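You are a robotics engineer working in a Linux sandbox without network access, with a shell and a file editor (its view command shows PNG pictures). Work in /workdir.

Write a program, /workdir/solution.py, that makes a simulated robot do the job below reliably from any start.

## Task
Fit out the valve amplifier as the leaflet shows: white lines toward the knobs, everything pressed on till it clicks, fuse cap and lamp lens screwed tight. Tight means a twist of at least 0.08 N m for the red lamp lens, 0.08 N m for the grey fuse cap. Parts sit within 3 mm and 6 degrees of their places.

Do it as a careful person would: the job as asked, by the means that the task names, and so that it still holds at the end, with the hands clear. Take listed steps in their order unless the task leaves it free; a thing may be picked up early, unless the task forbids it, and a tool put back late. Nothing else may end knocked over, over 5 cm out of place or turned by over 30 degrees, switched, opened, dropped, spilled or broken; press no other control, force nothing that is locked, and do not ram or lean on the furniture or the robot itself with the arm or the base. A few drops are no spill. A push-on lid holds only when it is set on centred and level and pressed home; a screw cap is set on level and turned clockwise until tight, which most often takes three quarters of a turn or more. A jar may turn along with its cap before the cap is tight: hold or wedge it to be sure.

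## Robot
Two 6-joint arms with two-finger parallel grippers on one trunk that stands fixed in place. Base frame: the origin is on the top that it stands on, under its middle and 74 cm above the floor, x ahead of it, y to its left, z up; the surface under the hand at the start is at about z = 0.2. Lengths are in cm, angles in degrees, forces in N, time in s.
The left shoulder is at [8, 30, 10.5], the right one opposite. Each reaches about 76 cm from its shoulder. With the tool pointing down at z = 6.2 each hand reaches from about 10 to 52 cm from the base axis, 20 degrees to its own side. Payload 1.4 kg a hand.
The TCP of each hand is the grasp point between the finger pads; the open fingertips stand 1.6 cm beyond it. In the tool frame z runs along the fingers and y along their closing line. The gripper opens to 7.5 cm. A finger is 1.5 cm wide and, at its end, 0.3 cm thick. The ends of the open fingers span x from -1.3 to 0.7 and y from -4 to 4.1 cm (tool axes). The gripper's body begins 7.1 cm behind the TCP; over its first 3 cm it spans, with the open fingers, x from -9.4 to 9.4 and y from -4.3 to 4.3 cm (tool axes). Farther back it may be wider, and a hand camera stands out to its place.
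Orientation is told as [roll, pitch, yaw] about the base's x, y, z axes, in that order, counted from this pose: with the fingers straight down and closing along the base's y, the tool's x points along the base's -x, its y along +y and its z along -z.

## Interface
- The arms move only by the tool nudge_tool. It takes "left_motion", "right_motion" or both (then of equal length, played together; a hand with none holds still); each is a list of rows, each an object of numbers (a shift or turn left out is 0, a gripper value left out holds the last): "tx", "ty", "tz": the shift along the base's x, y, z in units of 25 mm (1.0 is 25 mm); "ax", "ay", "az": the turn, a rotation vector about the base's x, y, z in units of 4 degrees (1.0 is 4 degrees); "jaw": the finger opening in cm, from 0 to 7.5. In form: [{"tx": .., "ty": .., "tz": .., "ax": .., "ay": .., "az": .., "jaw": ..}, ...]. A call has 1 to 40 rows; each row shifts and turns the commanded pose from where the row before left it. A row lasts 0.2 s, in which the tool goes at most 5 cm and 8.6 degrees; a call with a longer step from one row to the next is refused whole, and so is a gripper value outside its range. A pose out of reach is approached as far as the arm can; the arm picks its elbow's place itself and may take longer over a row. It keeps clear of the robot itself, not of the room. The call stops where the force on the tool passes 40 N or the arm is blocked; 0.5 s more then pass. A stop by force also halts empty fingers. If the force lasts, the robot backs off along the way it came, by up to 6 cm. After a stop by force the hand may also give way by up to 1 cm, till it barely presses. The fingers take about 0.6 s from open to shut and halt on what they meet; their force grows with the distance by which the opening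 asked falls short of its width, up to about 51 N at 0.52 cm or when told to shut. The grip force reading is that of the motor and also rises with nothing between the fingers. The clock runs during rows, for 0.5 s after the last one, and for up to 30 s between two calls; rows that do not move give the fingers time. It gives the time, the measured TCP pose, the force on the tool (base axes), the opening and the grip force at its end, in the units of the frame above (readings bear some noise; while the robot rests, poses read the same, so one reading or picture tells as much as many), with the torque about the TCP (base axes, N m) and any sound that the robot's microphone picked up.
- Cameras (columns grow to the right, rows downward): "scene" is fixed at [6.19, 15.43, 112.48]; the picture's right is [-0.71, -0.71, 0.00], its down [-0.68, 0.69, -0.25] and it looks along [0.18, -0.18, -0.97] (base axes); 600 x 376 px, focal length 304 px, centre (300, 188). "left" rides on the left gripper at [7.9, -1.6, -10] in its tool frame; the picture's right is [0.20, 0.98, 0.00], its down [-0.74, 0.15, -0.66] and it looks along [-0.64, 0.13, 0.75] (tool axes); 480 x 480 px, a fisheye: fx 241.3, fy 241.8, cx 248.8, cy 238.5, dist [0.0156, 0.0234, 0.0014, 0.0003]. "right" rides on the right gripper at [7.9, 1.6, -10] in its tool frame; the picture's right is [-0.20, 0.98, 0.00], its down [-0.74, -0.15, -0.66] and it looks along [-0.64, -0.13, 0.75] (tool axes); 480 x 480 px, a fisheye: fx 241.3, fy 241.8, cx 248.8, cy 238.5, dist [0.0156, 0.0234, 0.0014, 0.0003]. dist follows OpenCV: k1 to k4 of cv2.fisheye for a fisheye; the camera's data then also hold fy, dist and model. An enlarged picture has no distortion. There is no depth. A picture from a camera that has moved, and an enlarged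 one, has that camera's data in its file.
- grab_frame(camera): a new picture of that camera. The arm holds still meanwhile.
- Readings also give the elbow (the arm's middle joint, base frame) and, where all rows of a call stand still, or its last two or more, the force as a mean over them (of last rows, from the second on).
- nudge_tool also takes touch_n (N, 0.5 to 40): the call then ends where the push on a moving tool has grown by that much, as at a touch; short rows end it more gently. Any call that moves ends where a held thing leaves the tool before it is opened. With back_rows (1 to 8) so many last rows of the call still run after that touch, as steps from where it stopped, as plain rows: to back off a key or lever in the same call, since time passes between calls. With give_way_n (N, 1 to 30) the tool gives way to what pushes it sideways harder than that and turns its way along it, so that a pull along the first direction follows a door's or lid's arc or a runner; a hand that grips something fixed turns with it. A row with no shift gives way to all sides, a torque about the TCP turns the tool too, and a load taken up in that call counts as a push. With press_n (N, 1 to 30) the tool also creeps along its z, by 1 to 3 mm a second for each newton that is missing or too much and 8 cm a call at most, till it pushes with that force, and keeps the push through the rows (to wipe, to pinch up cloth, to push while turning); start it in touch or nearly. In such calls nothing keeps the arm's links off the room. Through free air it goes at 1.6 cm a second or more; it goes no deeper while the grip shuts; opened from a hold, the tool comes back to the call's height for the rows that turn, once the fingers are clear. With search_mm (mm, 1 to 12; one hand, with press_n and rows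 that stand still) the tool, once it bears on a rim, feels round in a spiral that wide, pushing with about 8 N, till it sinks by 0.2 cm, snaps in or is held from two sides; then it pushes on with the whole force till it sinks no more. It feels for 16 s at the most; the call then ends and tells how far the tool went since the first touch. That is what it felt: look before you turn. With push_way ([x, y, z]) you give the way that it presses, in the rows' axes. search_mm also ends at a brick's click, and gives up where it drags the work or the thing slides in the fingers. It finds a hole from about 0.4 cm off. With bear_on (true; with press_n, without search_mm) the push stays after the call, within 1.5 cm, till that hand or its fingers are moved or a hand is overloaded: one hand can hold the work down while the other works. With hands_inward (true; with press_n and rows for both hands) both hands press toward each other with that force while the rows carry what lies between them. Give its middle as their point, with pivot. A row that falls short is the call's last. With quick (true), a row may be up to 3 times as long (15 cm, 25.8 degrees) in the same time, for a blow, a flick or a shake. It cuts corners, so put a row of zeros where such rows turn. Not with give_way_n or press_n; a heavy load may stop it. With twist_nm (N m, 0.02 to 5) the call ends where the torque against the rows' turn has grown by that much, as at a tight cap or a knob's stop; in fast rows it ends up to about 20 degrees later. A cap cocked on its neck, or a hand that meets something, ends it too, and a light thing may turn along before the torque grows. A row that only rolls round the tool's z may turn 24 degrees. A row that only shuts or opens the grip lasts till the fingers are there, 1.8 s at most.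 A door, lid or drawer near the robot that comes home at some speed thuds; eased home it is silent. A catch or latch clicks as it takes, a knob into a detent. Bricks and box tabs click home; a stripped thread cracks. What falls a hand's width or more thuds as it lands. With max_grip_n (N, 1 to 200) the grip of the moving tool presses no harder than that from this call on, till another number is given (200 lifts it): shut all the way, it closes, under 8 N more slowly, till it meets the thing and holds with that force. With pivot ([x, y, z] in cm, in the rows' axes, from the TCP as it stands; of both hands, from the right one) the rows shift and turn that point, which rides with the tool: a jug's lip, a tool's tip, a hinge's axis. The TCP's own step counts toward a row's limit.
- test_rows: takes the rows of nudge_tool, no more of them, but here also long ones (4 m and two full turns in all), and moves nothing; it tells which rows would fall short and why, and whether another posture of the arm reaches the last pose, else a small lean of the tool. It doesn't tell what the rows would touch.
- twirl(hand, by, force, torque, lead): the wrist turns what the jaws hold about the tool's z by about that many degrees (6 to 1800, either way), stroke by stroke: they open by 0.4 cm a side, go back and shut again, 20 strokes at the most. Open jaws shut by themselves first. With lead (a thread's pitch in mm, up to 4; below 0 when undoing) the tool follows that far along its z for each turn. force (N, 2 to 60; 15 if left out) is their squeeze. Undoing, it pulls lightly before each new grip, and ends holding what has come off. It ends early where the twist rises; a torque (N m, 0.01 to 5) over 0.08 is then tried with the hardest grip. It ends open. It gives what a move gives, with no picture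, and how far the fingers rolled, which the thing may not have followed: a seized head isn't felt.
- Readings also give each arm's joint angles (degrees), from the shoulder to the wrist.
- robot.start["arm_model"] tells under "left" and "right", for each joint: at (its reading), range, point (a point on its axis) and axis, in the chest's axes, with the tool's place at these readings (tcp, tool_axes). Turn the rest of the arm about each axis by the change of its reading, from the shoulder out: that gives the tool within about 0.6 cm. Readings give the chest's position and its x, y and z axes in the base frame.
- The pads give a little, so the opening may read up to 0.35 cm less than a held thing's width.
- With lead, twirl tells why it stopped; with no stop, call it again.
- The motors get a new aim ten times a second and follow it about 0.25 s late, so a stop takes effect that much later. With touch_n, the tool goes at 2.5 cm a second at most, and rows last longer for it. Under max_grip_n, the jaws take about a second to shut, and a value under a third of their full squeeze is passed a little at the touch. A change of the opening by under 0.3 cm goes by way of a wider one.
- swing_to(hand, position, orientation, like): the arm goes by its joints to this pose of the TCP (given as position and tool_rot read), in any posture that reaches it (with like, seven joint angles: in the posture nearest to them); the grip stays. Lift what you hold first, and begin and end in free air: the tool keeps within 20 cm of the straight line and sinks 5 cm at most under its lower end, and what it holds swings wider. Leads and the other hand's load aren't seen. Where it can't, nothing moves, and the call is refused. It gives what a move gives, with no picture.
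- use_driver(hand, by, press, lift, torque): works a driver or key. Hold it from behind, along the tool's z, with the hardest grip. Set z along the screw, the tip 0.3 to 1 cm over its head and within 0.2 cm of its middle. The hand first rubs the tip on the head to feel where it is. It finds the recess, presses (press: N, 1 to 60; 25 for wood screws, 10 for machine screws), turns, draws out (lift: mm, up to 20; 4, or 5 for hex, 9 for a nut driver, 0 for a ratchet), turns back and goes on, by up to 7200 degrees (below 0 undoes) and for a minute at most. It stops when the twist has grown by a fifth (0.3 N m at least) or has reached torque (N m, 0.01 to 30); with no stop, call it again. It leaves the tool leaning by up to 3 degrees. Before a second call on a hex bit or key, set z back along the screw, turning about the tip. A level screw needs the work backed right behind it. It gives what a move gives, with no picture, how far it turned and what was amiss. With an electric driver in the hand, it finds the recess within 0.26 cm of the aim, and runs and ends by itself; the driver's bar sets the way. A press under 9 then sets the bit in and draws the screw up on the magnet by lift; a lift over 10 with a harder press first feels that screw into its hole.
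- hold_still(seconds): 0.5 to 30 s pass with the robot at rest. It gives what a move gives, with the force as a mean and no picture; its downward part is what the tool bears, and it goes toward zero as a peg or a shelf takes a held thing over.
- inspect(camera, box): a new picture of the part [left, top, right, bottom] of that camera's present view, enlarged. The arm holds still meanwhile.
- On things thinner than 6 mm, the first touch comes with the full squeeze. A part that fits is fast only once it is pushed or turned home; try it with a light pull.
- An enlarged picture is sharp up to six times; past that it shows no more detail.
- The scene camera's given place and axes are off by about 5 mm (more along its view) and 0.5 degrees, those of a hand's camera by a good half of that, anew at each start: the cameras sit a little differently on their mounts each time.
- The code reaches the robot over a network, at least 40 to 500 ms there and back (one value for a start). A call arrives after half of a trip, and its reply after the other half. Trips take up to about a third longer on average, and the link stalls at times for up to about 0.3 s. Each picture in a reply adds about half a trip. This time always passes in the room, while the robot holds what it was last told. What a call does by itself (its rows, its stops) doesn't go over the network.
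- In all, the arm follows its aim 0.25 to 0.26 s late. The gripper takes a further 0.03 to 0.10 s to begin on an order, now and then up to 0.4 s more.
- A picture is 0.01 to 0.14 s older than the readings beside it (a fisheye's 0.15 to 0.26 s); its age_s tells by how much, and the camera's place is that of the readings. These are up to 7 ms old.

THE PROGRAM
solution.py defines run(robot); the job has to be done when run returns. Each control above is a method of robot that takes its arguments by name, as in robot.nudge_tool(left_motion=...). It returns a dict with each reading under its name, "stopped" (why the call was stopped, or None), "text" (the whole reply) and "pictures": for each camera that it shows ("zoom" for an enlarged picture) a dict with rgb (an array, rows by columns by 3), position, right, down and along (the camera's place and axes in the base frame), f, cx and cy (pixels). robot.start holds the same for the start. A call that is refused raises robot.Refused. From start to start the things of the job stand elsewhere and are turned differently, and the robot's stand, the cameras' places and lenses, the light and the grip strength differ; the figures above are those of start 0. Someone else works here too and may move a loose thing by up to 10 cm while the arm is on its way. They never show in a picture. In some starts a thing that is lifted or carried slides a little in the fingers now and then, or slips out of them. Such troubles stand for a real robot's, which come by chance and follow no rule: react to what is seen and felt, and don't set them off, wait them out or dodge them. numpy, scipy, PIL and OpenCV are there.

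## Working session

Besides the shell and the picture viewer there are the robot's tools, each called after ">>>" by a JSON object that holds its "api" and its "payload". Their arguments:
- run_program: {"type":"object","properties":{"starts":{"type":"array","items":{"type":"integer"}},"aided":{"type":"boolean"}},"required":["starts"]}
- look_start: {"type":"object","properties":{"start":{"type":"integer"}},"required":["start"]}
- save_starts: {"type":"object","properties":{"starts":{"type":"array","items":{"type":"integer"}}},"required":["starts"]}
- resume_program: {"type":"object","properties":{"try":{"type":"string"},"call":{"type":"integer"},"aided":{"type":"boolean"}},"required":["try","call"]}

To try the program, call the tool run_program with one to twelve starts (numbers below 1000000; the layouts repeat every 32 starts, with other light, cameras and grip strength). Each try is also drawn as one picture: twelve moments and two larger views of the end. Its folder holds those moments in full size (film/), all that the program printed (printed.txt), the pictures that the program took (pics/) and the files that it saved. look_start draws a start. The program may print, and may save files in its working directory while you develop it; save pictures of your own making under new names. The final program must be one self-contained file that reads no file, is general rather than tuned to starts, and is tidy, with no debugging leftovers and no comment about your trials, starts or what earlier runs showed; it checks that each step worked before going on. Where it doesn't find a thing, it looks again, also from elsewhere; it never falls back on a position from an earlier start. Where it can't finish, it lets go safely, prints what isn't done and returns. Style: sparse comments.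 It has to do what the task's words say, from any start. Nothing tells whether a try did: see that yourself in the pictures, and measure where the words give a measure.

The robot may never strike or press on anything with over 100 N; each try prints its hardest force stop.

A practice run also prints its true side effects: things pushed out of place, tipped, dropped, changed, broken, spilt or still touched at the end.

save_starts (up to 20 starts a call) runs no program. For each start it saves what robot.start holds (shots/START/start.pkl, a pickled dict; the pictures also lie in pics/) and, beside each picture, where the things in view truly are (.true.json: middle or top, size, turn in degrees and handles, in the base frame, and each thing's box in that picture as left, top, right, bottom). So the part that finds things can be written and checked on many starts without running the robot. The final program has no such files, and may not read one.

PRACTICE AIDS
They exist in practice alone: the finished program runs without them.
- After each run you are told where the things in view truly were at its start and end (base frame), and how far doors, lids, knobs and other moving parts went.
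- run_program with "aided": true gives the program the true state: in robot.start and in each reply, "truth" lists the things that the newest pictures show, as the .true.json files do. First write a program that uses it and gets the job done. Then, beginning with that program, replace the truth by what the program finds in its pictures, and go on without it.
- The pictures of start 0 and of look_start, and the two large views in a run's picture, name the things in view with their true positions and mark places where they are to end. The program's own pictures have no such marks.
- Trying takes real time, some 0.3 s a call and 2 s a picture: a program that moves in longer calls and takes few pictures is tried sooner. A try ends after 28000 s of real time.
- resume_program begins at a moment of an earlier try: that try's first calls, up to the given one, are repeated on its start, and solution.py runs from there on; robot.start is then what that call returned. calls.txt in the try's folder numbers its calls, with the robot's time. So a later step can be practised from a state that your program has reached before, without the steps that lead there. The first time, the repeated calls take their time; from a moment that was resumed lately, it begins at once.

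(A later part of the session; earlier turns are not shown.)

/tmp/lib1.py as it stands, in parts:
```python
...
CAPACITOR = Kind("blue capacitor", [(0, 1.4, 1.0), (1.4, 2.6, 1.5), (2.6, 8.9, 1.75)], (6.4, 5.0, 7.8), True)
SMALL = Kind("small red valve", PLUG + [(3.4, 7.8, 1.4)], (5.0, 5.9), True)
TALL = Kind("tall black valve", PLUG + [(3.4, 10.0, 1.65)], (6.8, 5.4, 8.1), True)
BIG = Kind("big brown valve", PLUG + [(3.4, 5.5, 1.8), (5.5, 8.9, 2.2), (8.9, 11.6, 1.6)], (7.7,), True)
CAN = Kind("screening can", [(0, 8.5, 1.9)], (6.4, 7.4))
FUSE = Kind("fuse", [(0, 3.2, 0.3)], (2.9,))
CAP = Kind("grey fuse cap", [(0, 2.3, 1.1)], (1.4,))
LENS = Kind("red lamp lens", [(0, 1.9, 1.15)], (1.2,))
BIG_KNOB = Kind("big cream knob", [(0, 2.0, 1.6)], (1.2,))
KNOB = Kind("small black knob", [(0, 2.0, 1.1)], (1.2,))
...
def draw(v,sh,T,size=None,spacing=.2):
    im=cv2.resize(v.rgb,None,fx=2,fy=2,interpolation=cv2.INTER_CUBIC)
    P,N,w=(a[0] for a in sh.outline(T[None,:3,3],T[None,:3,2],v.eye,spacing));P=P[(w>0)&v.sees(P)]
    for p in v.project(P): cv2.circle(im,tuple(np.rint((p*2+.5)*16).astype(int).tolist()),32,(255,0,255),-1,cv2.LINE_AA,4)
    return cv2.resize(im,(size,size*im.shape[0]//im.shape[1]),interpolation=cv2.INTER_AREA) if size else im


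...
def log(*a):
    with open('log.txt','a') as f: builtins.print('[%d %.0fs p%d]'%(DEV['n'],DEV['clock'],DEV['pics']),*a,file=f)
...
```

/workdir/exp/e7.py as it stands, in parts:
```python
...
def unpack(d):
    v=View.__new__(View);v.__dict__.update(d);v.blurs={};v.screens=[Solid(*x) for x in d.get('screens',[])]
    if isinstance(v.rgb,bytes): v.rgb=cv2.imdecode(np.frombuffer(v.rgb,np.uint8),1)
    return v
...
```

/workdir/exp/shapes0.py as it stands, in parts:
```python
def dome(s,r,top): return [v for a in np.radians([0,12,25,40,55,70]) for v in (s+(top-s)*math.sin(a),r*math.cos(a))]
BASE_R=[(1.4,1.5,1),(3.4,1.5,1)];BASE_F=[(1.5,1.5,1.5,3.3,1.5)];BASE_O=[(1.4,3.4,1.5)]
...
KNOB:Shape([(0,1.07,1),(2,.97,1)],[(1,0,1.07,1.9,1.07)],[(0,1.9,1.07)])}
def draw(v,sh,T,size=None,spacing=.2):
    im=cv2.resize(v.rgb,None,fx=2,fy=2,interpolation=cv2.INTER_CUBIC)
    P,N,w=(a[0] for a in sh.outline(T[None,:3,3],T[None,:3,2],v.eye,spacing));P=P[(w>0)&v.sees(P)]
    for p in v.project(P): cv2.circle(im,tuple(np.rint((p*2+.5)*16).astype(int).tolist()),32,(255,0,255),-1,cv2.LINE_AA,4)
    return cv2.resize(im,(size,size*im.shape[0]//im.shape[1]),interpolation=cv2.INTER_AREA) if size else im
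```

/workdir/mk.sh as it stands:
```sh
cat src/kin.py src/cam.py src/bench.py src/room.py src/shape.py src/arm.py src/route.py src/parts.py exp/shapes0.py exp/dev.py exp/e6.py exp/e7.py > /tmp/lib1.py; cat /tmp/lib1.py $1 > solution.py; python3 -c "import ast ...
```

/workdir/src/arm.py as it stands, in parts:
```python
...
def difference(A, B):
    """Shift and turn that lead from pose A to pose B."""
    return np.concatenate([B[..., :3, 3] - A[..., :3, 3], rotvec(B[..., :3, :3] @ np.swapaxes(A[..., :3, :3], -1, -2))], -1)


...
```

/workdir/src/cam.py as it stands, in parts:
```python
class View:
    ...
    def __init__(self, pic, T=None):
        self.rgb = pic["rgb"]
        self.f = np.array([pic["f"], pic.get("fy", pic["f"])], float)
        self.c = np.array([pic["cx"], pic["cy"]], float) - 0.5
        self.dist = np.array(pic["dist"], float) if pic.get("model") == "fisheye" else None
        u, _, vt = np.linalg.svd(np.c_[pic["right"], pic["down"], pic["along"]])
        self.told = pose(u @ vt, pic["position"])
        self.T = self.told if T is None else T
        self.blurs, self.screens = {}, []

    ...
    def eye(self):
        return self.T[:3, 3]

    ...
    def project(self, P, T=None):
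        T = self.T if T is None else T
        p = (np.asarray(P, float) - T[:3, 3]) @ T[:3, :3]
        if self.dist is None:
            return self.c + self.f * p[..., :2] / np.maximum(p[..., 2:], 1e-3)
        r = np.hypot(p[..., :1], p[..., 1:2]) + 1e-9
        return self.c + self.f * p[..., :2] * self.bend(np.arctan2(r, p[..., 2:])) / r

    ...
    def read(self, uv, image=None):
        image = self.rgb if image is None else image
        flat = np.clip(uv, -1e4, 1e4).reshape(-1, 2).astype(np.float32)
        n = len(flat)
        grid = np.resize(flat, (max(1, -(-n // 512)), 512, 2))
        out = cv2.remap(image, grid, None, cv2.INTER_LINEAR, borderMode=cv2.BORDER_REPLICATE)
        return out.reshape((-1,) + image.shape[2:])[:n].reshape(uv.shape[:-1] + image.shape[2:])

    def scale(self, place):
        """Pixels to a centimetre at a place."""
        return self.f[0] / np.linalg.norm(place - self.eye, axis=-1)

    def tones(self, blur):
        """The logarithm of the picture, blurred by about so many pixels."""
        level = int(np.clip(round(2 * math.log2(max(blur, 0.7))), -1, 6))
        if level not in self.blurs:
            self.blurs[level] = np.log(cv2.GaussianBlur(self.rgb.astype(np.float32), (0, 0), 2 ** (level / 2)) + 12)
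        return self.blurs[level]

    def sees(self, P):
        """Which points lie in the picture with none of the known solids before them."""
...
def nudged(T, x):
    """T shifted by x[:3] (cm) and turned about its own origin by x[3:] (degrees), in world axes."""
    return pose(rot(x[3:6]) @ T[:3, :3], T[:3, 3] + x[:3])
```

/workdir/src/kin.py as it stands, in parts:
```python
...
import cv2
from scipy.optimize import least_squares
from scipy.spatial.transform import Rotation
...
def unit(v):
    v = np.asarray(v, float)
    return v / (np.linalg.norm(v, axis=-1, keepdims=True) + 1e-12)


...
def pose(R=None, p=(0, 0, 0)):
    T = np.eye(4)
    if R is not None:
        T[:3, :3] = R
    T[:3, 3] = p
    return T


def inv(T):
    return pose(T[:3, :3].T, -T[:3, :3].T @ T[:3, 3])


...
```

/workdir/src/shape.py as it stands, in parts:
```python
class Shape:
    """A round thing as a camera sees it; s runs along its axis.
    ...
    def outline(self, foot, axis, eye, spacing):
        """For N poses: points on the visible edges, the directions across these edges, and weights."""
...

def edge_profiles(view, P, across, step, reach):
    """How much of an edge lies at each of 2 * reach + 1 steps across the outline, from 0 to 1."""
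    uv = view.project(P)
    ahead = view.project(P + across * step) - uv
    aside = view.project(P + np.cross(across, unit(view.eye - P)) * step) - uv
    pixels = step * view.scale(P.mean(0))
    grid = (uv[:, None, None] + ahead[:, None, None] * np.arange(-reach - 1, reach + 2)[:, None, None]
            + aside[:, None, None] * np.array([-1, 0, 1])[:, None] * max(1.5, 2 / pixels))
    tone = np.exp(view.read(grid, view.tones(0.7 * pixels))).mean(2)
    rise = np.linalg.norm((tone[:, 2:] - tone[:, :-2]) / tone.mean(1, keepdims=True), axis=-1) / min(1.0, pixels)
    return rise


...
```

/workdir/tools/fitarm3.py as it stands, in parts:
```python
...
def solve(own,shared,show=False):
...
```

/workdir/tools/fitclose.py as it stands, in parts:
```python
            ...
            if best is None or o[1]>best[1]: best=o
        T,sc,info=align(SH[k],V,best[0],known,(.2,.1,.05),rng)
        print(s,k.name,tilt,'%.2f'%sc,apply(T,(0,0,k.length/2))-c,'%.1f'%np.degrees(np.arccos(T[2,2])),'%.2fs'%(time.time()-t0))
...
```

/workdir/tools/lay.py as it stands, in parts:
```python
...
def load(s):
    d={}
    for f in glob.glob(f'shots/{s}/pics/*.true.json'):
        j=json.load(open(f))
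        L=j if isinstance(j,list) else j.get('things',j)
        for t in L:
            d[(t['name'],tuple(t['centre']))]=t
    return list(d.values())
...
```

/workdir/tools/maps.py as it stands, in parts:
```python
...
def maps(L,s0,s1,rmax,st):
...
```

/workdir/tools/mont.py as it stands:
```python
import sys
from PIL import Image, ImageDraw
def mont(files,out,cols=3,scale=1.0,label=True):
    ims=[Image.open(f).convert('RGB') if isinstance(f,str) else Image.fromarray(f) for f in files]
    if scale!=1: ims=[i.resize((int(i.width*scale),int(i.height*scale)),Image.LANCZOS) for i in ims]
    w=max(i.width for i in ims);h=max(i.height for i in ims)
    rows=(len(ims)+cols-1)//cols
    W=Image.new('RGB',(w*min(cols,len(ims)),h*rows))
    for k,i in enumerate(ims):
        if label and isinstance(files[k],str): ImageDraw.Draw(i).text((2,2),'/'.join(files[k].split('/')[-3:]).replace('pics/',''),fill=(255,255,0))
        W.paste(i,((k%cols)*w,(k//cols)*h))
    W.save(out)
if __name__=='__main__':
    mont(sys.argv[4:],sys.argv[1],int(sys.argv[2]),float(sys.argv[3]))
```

View /tmp/a.png

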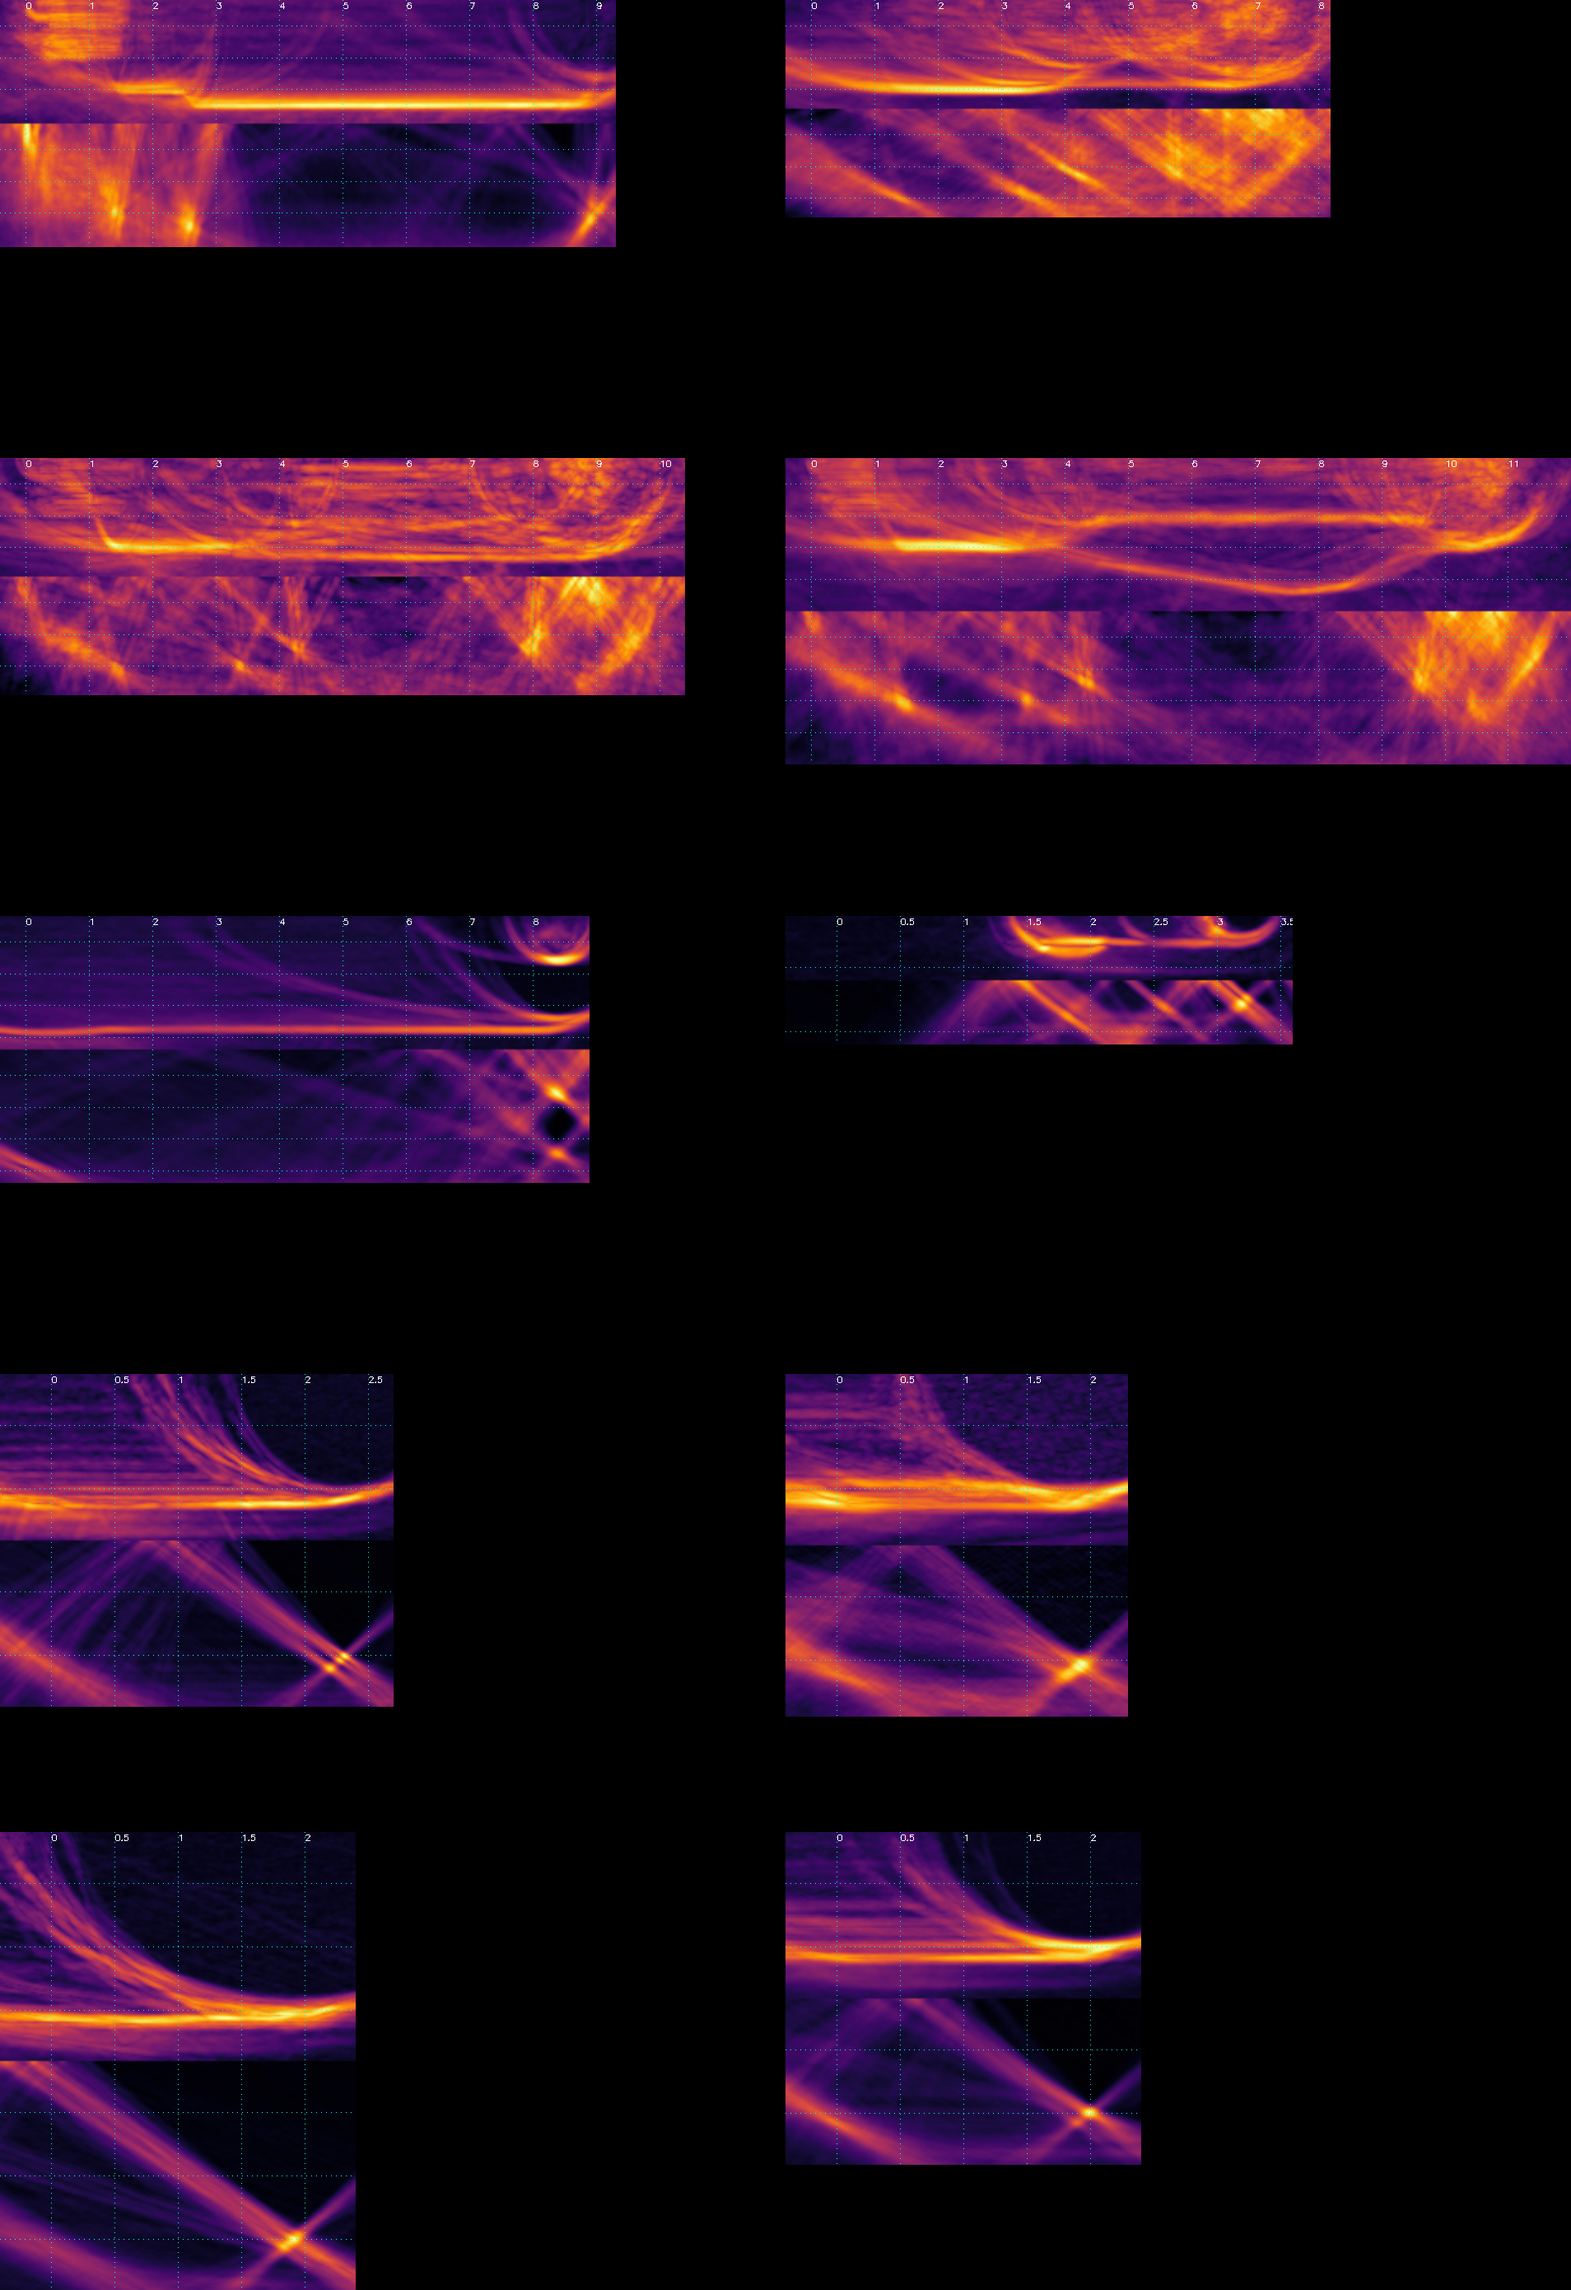

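```bash
cd /workdir; python3 - <<'E'
s=open('src/shape.py').read()
s=s[:s.index('def edge_profiles')]+'''def edge_profiles(view, P, across, step, span):
    """The change of colour at each of 2 * span + 1 steps across an outline."""
    uv = view.project(P)
    ahead = view.project(P + across * step) - uv
    aside = view.project(P + np.cross(across, unit(view.eye - P)) * step) - uv
    pixels = step * view.scale(P.mean(0))
    grid = (uv[:, None, None] + ahead[:, None, None] * np.arange(-span - 1, span + 2)[:, None, None]
            + aside[:, None, None] * np.array([-1, 0, 1])[:, None] * max(1.5, 2 / pixels))
    tone = view.read(grid, view.blurred(0.7 * pixels)).mean(2)
    return np.linalg.norm((tone[:, 2:] - tone[:, :-2]) / tone.mean(1, keepdims=True), axis=-1) / min(1.0, pixels)


def align(shape, views, T, known, reaches, spacing=0.2):
    """Moves a shape's pose onto the edges in the views; known(T) is what else is known, as weighted misfits.

    Each view may be off by its doubt. Returns the pose and the share of the outline that lies on edges."""
    rng = np.random.default_rng(0)
    span, size, share = 10, 6 + 3 * len(views), 0.0
    doubt = np.repeat([view.doubt for view in views], 3)
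    shifts = np.zeros(size - 6)
    for reach in reaches:
        J, rises, weights = [], [], []
        for k, view in enumerate(views):
            P, across, weight = (a[0] for a in shape.outline(T[None, :3, 3], T[None, :3, 2], view.eye, spacing))
            ok = (weight > 0) & view.sees(P)
            if ok.sum() > 5:
                P, across = P[ok], across[ok]
                step = max(reach / span, 0.4 / view.scale(P.mean(0)))
                rises.append(edge_profiles(view, P + shifts[3 * k:3 * k + 3], across, step, span))
                J.append(np.c_[across, np.radians(np.cross(P - T[:3, 3], across)), np.kron(np.eye(len(views))[k], across)] / step)
                weights.append(weight[ok])
        if not J:
            return T, 0.0
        J, rise, weight = np.concatenate(J), np.concatenate(rises), np.concatenate(weights)
        before, mid, after, rows = rise[:, :-2], rise[:, 1:-1], rise[:, 2:], np.arange(len(J))
        crest = (mid >= before) & (mid > after)
        at = np.arange(1 - span, span) + crest * 0.5 * (before - after) / (before - 2 * mid + after - 1e-9)
        strength = crest * mid / (0.5 * mid + 0.5 * mid.max(1, keepdims=True) + 0.04)
        miss = known(T)
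        K = np.stack([known(nudged(T, d)) - miss for d in np.eye(6) * 0.01], 1) / 0.01
        K, miss = block_diag(K, np.diag(1 / doubt)), np.r_[miss, shifts / doubt]
        damping = (J.T @ J / len(J) + np.eye(size) * 0.1) / span ** 2
        spread = np.linalg.inv(K.T @ K + 8 * damping)
        x = -spread @ K.T @ miss
        if reach > 0.15:
            grid = np.arange(-span, span + 0.1, 0.5)
            gain = (strength[:, :, None] * np.exp(-0.5 * ((at[:, :, None] - grid) / 1.4) ** 2)).max(1)
            gain[:, [0, -1]] = 0
            for _ in range(6):
                tries = x + rng.normal(size=(250, size)) @ np.linalg.cholesky(spread).T
                tries[0] = x
                cell = np.clip(np.rint((tries @ J.T + span) * 2), 0, len(grid) - 1).astype(int)
                score = gain[rows, cell] @ weight - 0.5 * ((tries @ K.T + miss) ** 2).sum(1)
                best = tries[np.argsort(-score)[:20]]
                x, spread = best[:8].mean(0), 0.4 * spread + 0.6 * np.cov(best.T)
        for width in (2.5, 2.0, 1.5, 1.2, 1.2):
            pull = strength * np.exp(-0.5 * ((at - (J @ x)[:, None]) / width) ** 2)
            aim, trust = at[rows, pull.argmax(1)], pull.max(1) * weight
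            x = np.linalg.solve(0.3 * (J.T * trust) @ J + K.T @ K + damping, 0.3 * (J.T * trust) @ aim - K.T @ miss)
        T, shifts, share = nudged(T, x), shifts + x[6:], trust.sum() / weight.sum()
    return T, share
'''
open('src/shape.py','w').write(s)
s=open('src/cam.py').read()
s=s.replace("self.blurs, self.screens = {}, []","self.blurs, self.screens, self.doubt = {}, [], 0.12")
s=s.replace('def tones(self, blur):\n        """The logarithm of the picture, blurred by about so many pixels."""','def blurred(self, blur):\n        """The picture blurred by about so many pixels, with its black lifted."""').replace("np.log(cv2.GaussianBlur(self.rgb.astype(np.float32), (0, 0), 2 ** (level / 2)) + 12)","cv2.GaussianBlur(self.rgb.astype(np.float32), (0, 0), 2 ** (level / 2)) + 12")
open('src/cam.py','w').write(s)
s=open('src/kin.py').read().replace("from scipy.optimize","from scipy.linalg import block_diag\nfrom scipy.optimize");open('src/kin.py','w').write(s)
s=open('exp/e7.py').read().replace("v.__dict__.update(d);","v.doubt=.12;v.__dict__.update(d);");open('exp/e7.py','w').write(s)
s=open('exp/shapes0.py').read()
s=s[:s.index('BASE_R=')]+'''BASE_R=[(1.4,1.5,1.5),(3.4,1.5,1),(4.3,1.2,.5)];BASE_F=[(1.5,1.5,1.5,3.3,1.5)];BASE_O=[(1.4,3.4,1.5)]
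SH={CAPACITOR:Shape([(1.4,1.5,1),(2.6,1.72,1),(8.88,1.66,.6),(8.92,1.35,1)],[(1,1.5,1.5,2.5,1.5),(1,2.8,1.75,8.7,1.75)],[(1.4,2.6,1.5),(2.6,8.8,1.74),(8,8.9,1.65)]),
SMALL:Shape(BASE_R+[(5.8,1.2,.3),(6.65,1.42,.3)],BASE_F+[(.5,3.6,1.43,6.6,1.43),(1,*dome(6.65,1.42,7.8))],BASE_O+[(6.65,7.2,1.3),(4.3,5.8,1.15)]),
TALL:Shape(BASE_R+[(8,1.2,.3),(8.85,1.62,.3)],BASE_F+[(.5,4.2,1.65,8.6,1.65),(1,*dome(8.85,1.62,10))],BASE_O+[(8.85,9.4,1.5),(4.3,8,1.15)]),
BIG:Shape(BASE_R+[(9.6,1.2,.3),(10.45,1.5,.3)],BASE_F+[(.4,3.6,1.45,5,1.78,7.2,2.2,8,2.2,8.6,2.05,9.8,1.5),(1,*dome(10.45,1.5,11.6))],BASE_O+[(10.45,11,1.4),(4.3,9.6,1.15)]),
CAN:Shape([(0,1.92,1),(8.5,1.7,1),(8.5,.78,1)],[(1,0,1.92,1,1.92,1.2,1.88,8.1,1.88)],[(0,8.2,1.88),(8,8.5,1.7)]),
FUSE:Shape([(3.2,.27,1),(2.6,.31,.5),(.6,.31,.5),(0,.27,1)],[(1,0,.305,3.2,.305)],[(0,3.2,.3)]),
CAP:Shape([(0,1.09,1),(2.3,1.0,1)],[(1,0,1.1,2.2,1.1)],[(0,2.2,1.09)]),
LENS:Shape([(0,1.12,1),(1.9,1.04,1)],[(1,0,1.13,1.8,1.13)],[(0,1.8,1.12)]),
BIG_KNOB:Shape([(0,1.57,1),(2,1.5,1)],[(1,0,1.58,1.9,1.58)],[(0,1.9,1.57)]),
KNOB:Shape([(0,1.08,1),(2,1.0,1)],[(1,0,1.09,1.9,1.09)],[(0,1.9,1.08)])}
'''+s[s.index('def draw'):]
open('exp/shapes0.py','w').write(s)
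E
sed -i 's/,rng)/)/g; s/T,sc,info=/T,sc=/; s/T,sc,_=/T,sc=/' tools/fitclose.py tools/maps.py; sh mk.sh exp/r8.py; python3 tools/fitclose.py | head -15
cat > tools/fix.py <<'E'
import sys;sys.path[:0]=['/tmp','tools']
from maps import *
D=pickle.load(open('runs/015_start17/data2.pkl','rb'));ims=[];o=[]
for y,r,a,b in ((11.8,.3,.5,1.6),(5.6,.3,.5,1.6),(0,.3,.5,1.6),(-6.2,.75,0,1),(-12.2,.72,0,2.3)):
    V=[unpack(c[4]) for c in D['close'] if c[0]=='fix' and c[1][1]==y];sh=Shape([],[(1,a,r,b,r)],[(a,b,r)])
    T0=pose(p=(-7.1,y,6.2));T,sc=align(sh,V,T0,lambda T:difference(T0,T)/[.4,.4,.01,.01,.01,.01],(.8,.4,.2,.1),.1);print(T[:3,3],sc)
    L=[]
    for v in V:
        v.doubt=.001;L.append((v,align(sh,[v],T,lambda X:difference(T,X)/[.1,.1,.01,.01,.01,.01],(.3,.1),.1)[0],sh))
    ims.append(maps(L,-.4,3,1.1,.013))
mont(ims,'/tmp/a.png',3)
E
python3 tools/fix.py
```

```text
17 fuse 0 0.62 [-0.11  0.02  0.02] 0.1 0.02s
17 blue capacitor 90 0.59 [ 0.02 -0.01  0.  ] 89.5 0.40s
17 blue capacitor 0 0.61 [-0.    0.05 -0.09] 0.5 0.03s
17 small red valve 0 0.50 [-0.07  0.05 -0.02] 0.4 0.03s
17 small red valve 0 0.55 [0.01 0.03 0.06] 0.3 0.03s
17 screening can 0 0.76 [-0.01  0.04  0.04] 0.2 0.03s
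17 screening can 3 0.72 [ 0.02  0.02 -0.03] 3.2 0.03s
17 big brown valve 0 0.55 [ 0.02 -0.02 -0.02] 0.1 0.04s
17 big brown valve 84 0.43 [-0.03  0.03 -0.07] 83.8 0.53s
17 tall black valve 0 0.52 [ 0.03  0.06 -0.02] 0.6 0.04s
17 grey fuse cap 0 0.58 [ 0.04 -0.02  0.06] 0.3 0.02s
17 red lamp lens 5 0.50 [-0.07  0.01  0.08] 3.9 0.02s
17 big cream knob 0 0.54 [ 0.02 -0.01 -0.06] 0.4 0.02s
17 small black knob 0 0.64 [ 0.02 -0.02 -0.07] 0.2 0.02s
17 small black knob 0 0.57 [-0.04  0.02 -0.05] 0.8 0.02s
[-6.8  11.74  6.2 ] 0.6403763614754584Traceback (most recent call last):
  File "/workdir/tools/fix.py", line 10, in <module>
    ims.append(maps(L,-.4,3,1.1,.013))
               ~~~~^^^^^^^^^^^^^^^^^^
  File "/workdir/tools/maps.py", line 9, in maps
    R,out,high=[a[0] for a in facing(T[None,:3,3],T[None,:3,2],v.eye)];im=v.tones(.8);e=1/v.scale(T[:3,3])
                                                                          ^^^^^^^
AttributeError: 'View' object has no attribute 'tones'
```

View /tmp/a.png

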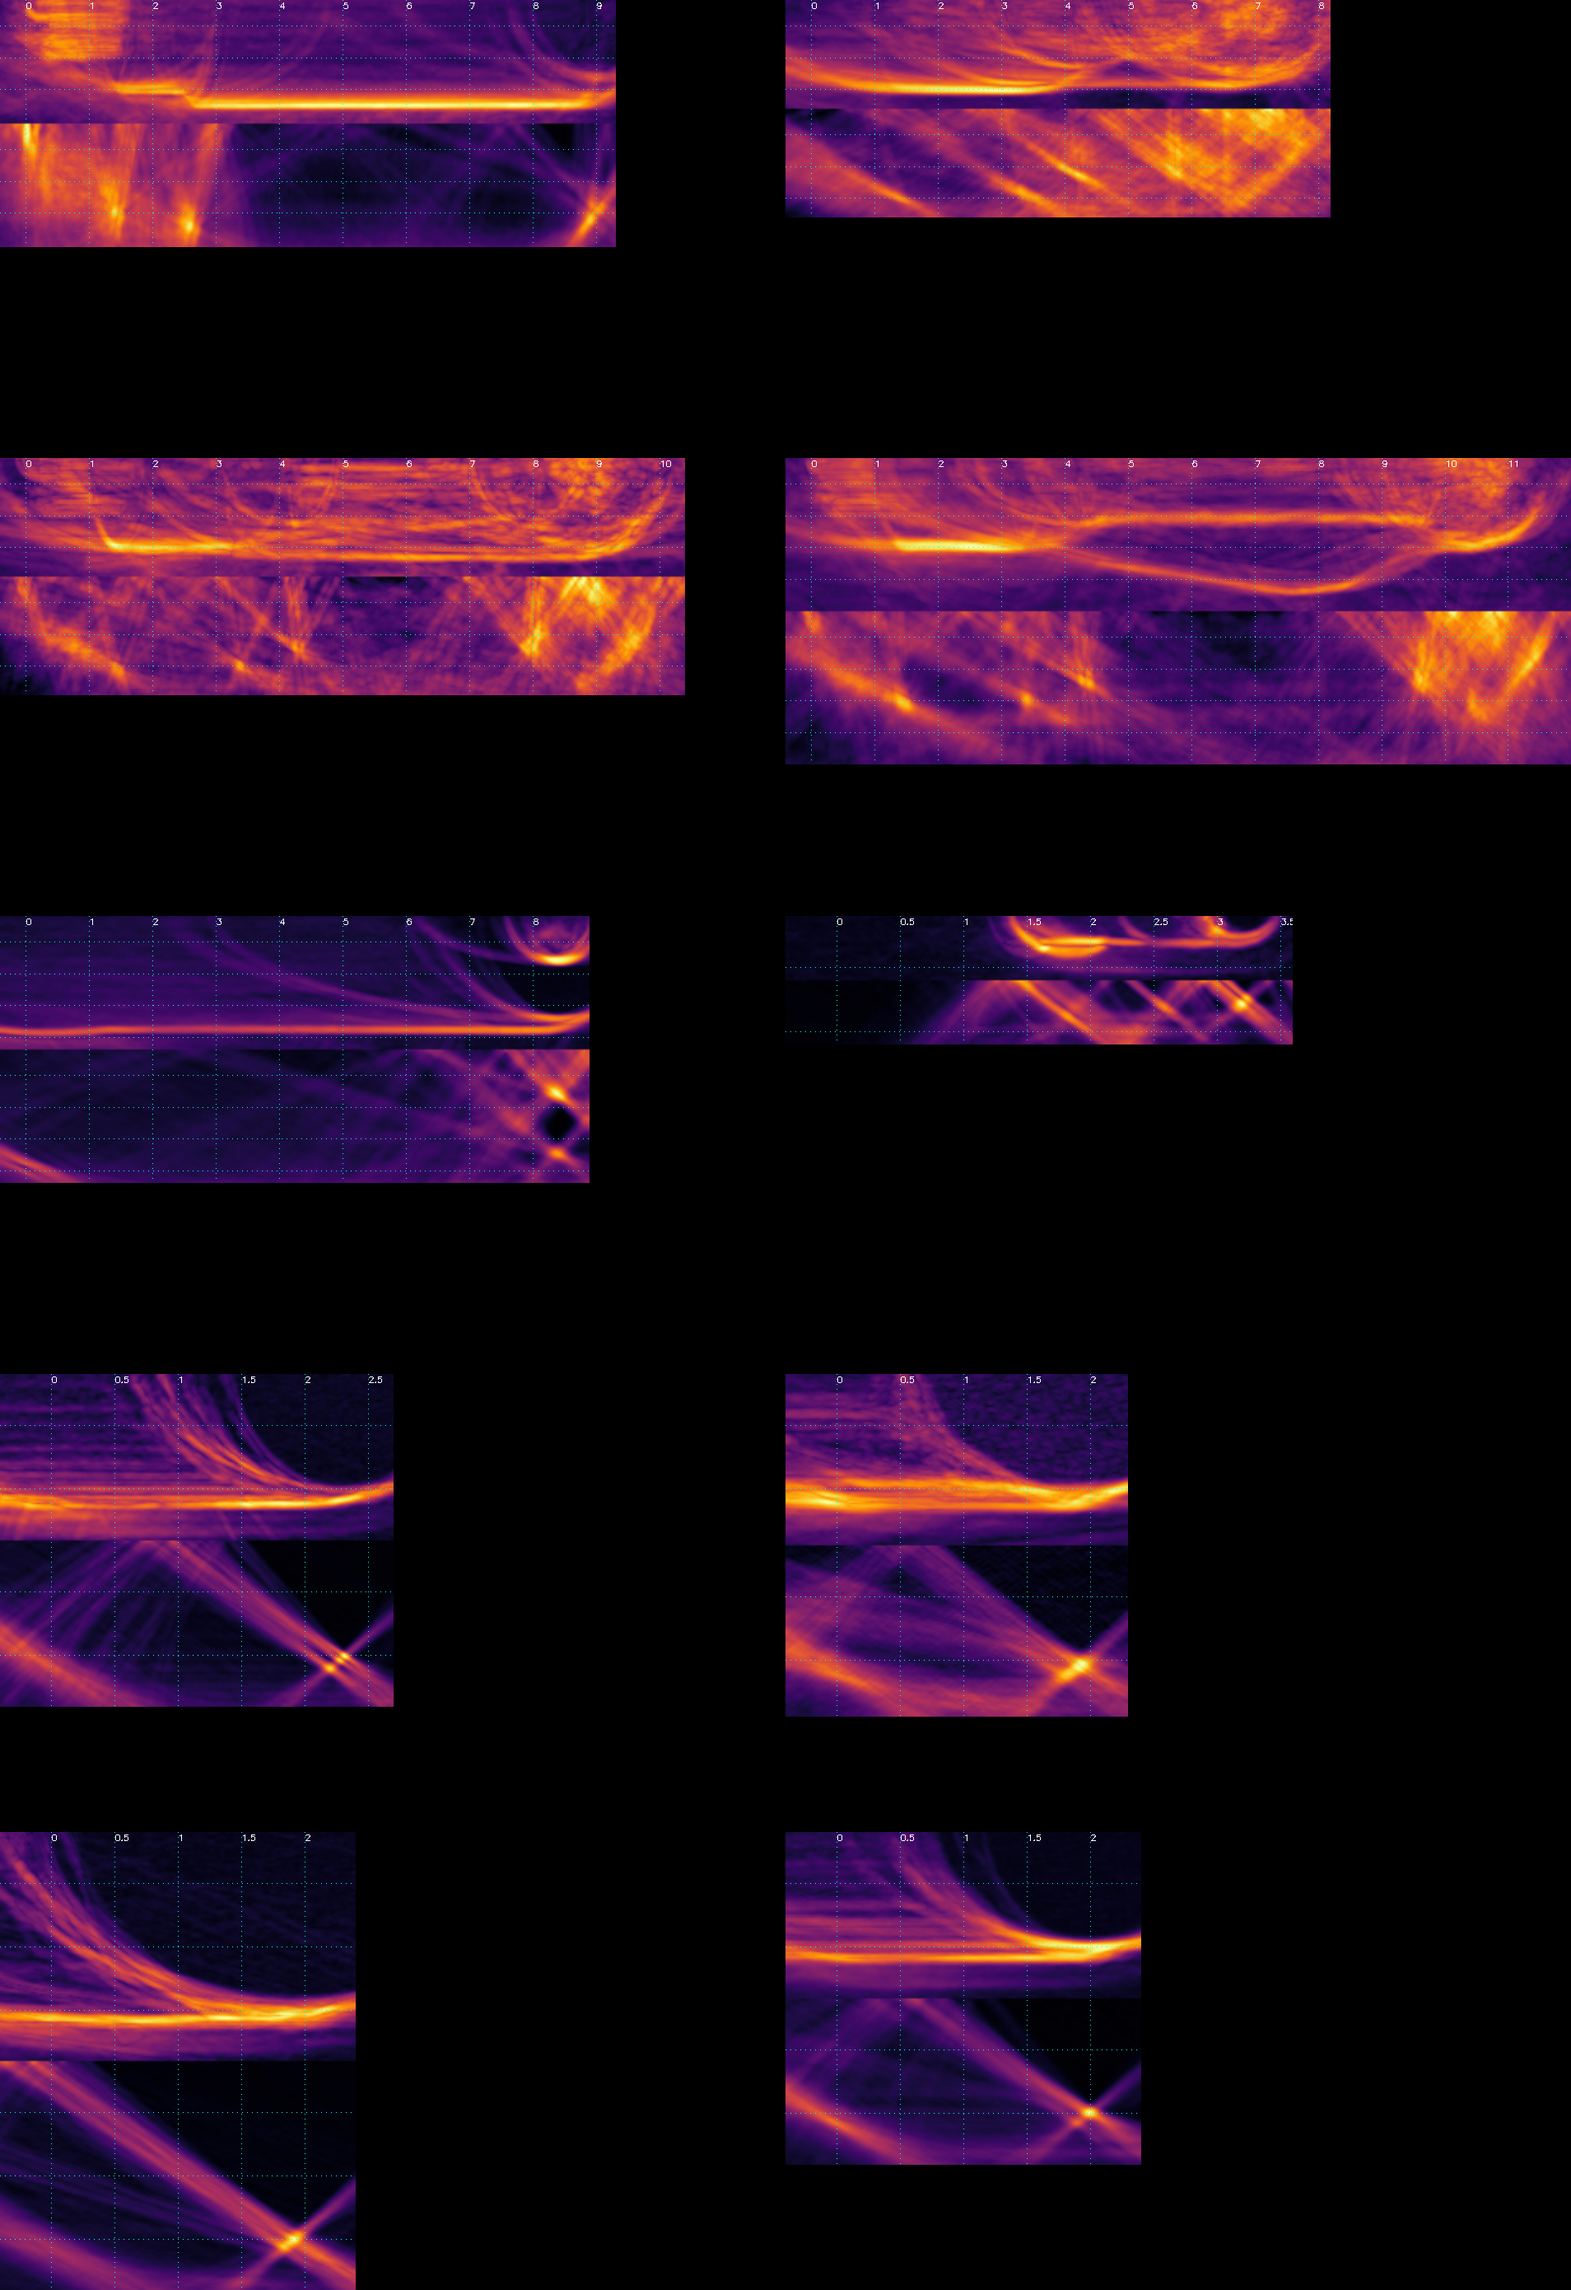

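```bash
cd /workdir; rm /tmp/a.png; sed -i 's/v.tones(.8)/np.log(v.blurred(.8))/' tools/maps.py; python3 tools/fix.py
```

```text
[-6.8  11.74  6.2 ] 0.6403763614754584
[-6.71  5.74  6.2 ] 0.6419793563884247
[-6.72  0.08  6.2 ] 0.6892562586471334
[-6.73 -6.16  6.2 ] 0.7327015883476552
[ -6.9  -12.22   6.2 ] 0.7286751982346157
```

View /tmp/a.png

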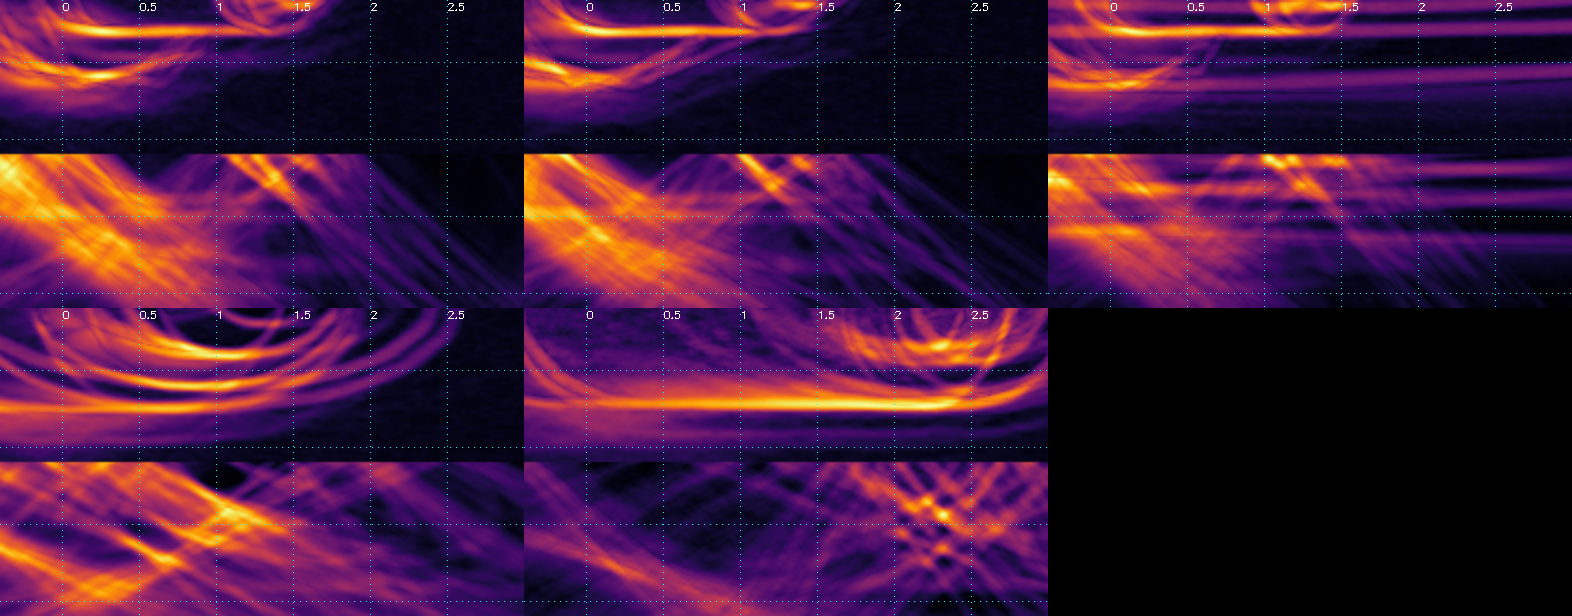

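```bash
cd /workdir; cat > tools/fix2.py <<'E'
import sys,glob,json;sys.path[:0]=['/tmp','tools']
from maps import *
def tune(make,p,sets,sp=.1,rounds=(.08,.05,.03,.015)):
    p=np.array(p,float);Ts=[align(make(*p),V,T,kn,(.5,.3,.1),sp)[0] for V,T,kn in sets]
    def f(p): return np.mean([align(make(*p),V,T,kn,(.25,.12),sp)[1] for (V,_,kn),T in zip(sets,Ts)])
    b=f(p)
    for st in rounds:
        for i in range(len(p)):
            for sg in (1,-1):
                while True:
                    q=p.copy();q[i]+=sg*st;c=f(q)
                    if c>b: p,b=q,c
                    else: break
    Ts=[align(make(*p),V,T,kn,(.3,.1),sp)[0] for (V,_,kn),T in zip(sets,Ts)]
    print(p,'%.2f'%b,[T[:3,3] for T in Ts]);return p,Ts
if __name__=='__main__':
  D=pickle.load(open('runs/015_start17/data2.pkl','rb'));ims=[]
  def S(y):
    T0=pose(p=(-6.8,y,6.2));return [unpack(c[4]) for c in D['close'] if c[0]=='fix' and c[1][1]==y],T0,lambda T:difference(T0,T)/[.4,.4,.01,.01,.01,.01]
  for make,p,sets in (
   (lambda a,b,c,r:Shape([(a,.3,1),(b,.3,1),(c,r,1)],[(1,a,.3,b,.3)],[(0,b,.3)]),(.2,1.3,1.5,.15),[S(11.8),S(5.6),S(0)]),
   (lambda a,b,c,r,r2,r3:Shape([(a,r,1),(b,r,1),(c,r2,1),(c,r3,1)],[(1,a,r,b,r)],[(a,b,r),(b,c,r2),(c,1.3,r3)]),(0,.65,.95,.75,.6,.4),[S(-6.2)]),
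   (lambda a,b,c,r,r2,r3:Shape([(a,r,1),(b,r,1),(c,r2,1),(c,r3,1)],[(1,a,r,b,r)],[(a,b,r),(b,c,r2)]),(0,2.2,2.3,.72,.63,.43),[S(-12.2)])):
    p,Ts=tune(make,p,sets)
    for (V,_,kn),T in zip(sets[:1],Ts):
        for v in V:
            v.doubt=.001;X=align(make(*p),[v],T,lambda X:difference(T,X)/[.1,.1,.1,.01,.01,.01],(.3,.1),.1)[0];print('   ',X[:3,3])
            im=draw(v,make(*p),X,None,.1);u=np.clip(v.project(X[:3,3]+[0,0,1])*2,200,760).astype(int);ims.append(im[u[1]-200:u[1]+200,u[0]-200:u[0]+200])
  mont(ims,'/tmp/a.png',4)
E
rm /tmp/a.png; python3 tools/fix2.py
```

```text
[0.21 1.34 1.52 0.13] 0.75 [array([-6.72, 11.72,  6.2 ]), array([-6.71,  5.65,  6.2 ]), array([-6.71,  0.08,  6.2 ])]
    [-6.78 11.66  6.17]
    [-6.64 11.79  6.22]
    [-6.68 11.74  6.17]
    [-6.81 11.71  6.19]
[-0.09  0.82  0.98  0.75  0.6   0.4 ] 0.76 [array([-6.73, -6.14,  6.2 ])]
    [-6.69 -6.12  6.09]
    [-6.75 -6.1   6.08]
    [-6.69 -6.18  6.09]
    [-6.82 -6.15  6.16]
[0.12 2.19 2.3  0.73 0.65 0.45] 0.71 [array([ -6.86, -12.19,   6.2 ])]
    [ -6.86 -12.4    6.33]
    [ -6.86 -12.05   6.25]
    [ -6.99 -12.02   6.16]
    [ -6.76 -12.3    6.29]
```

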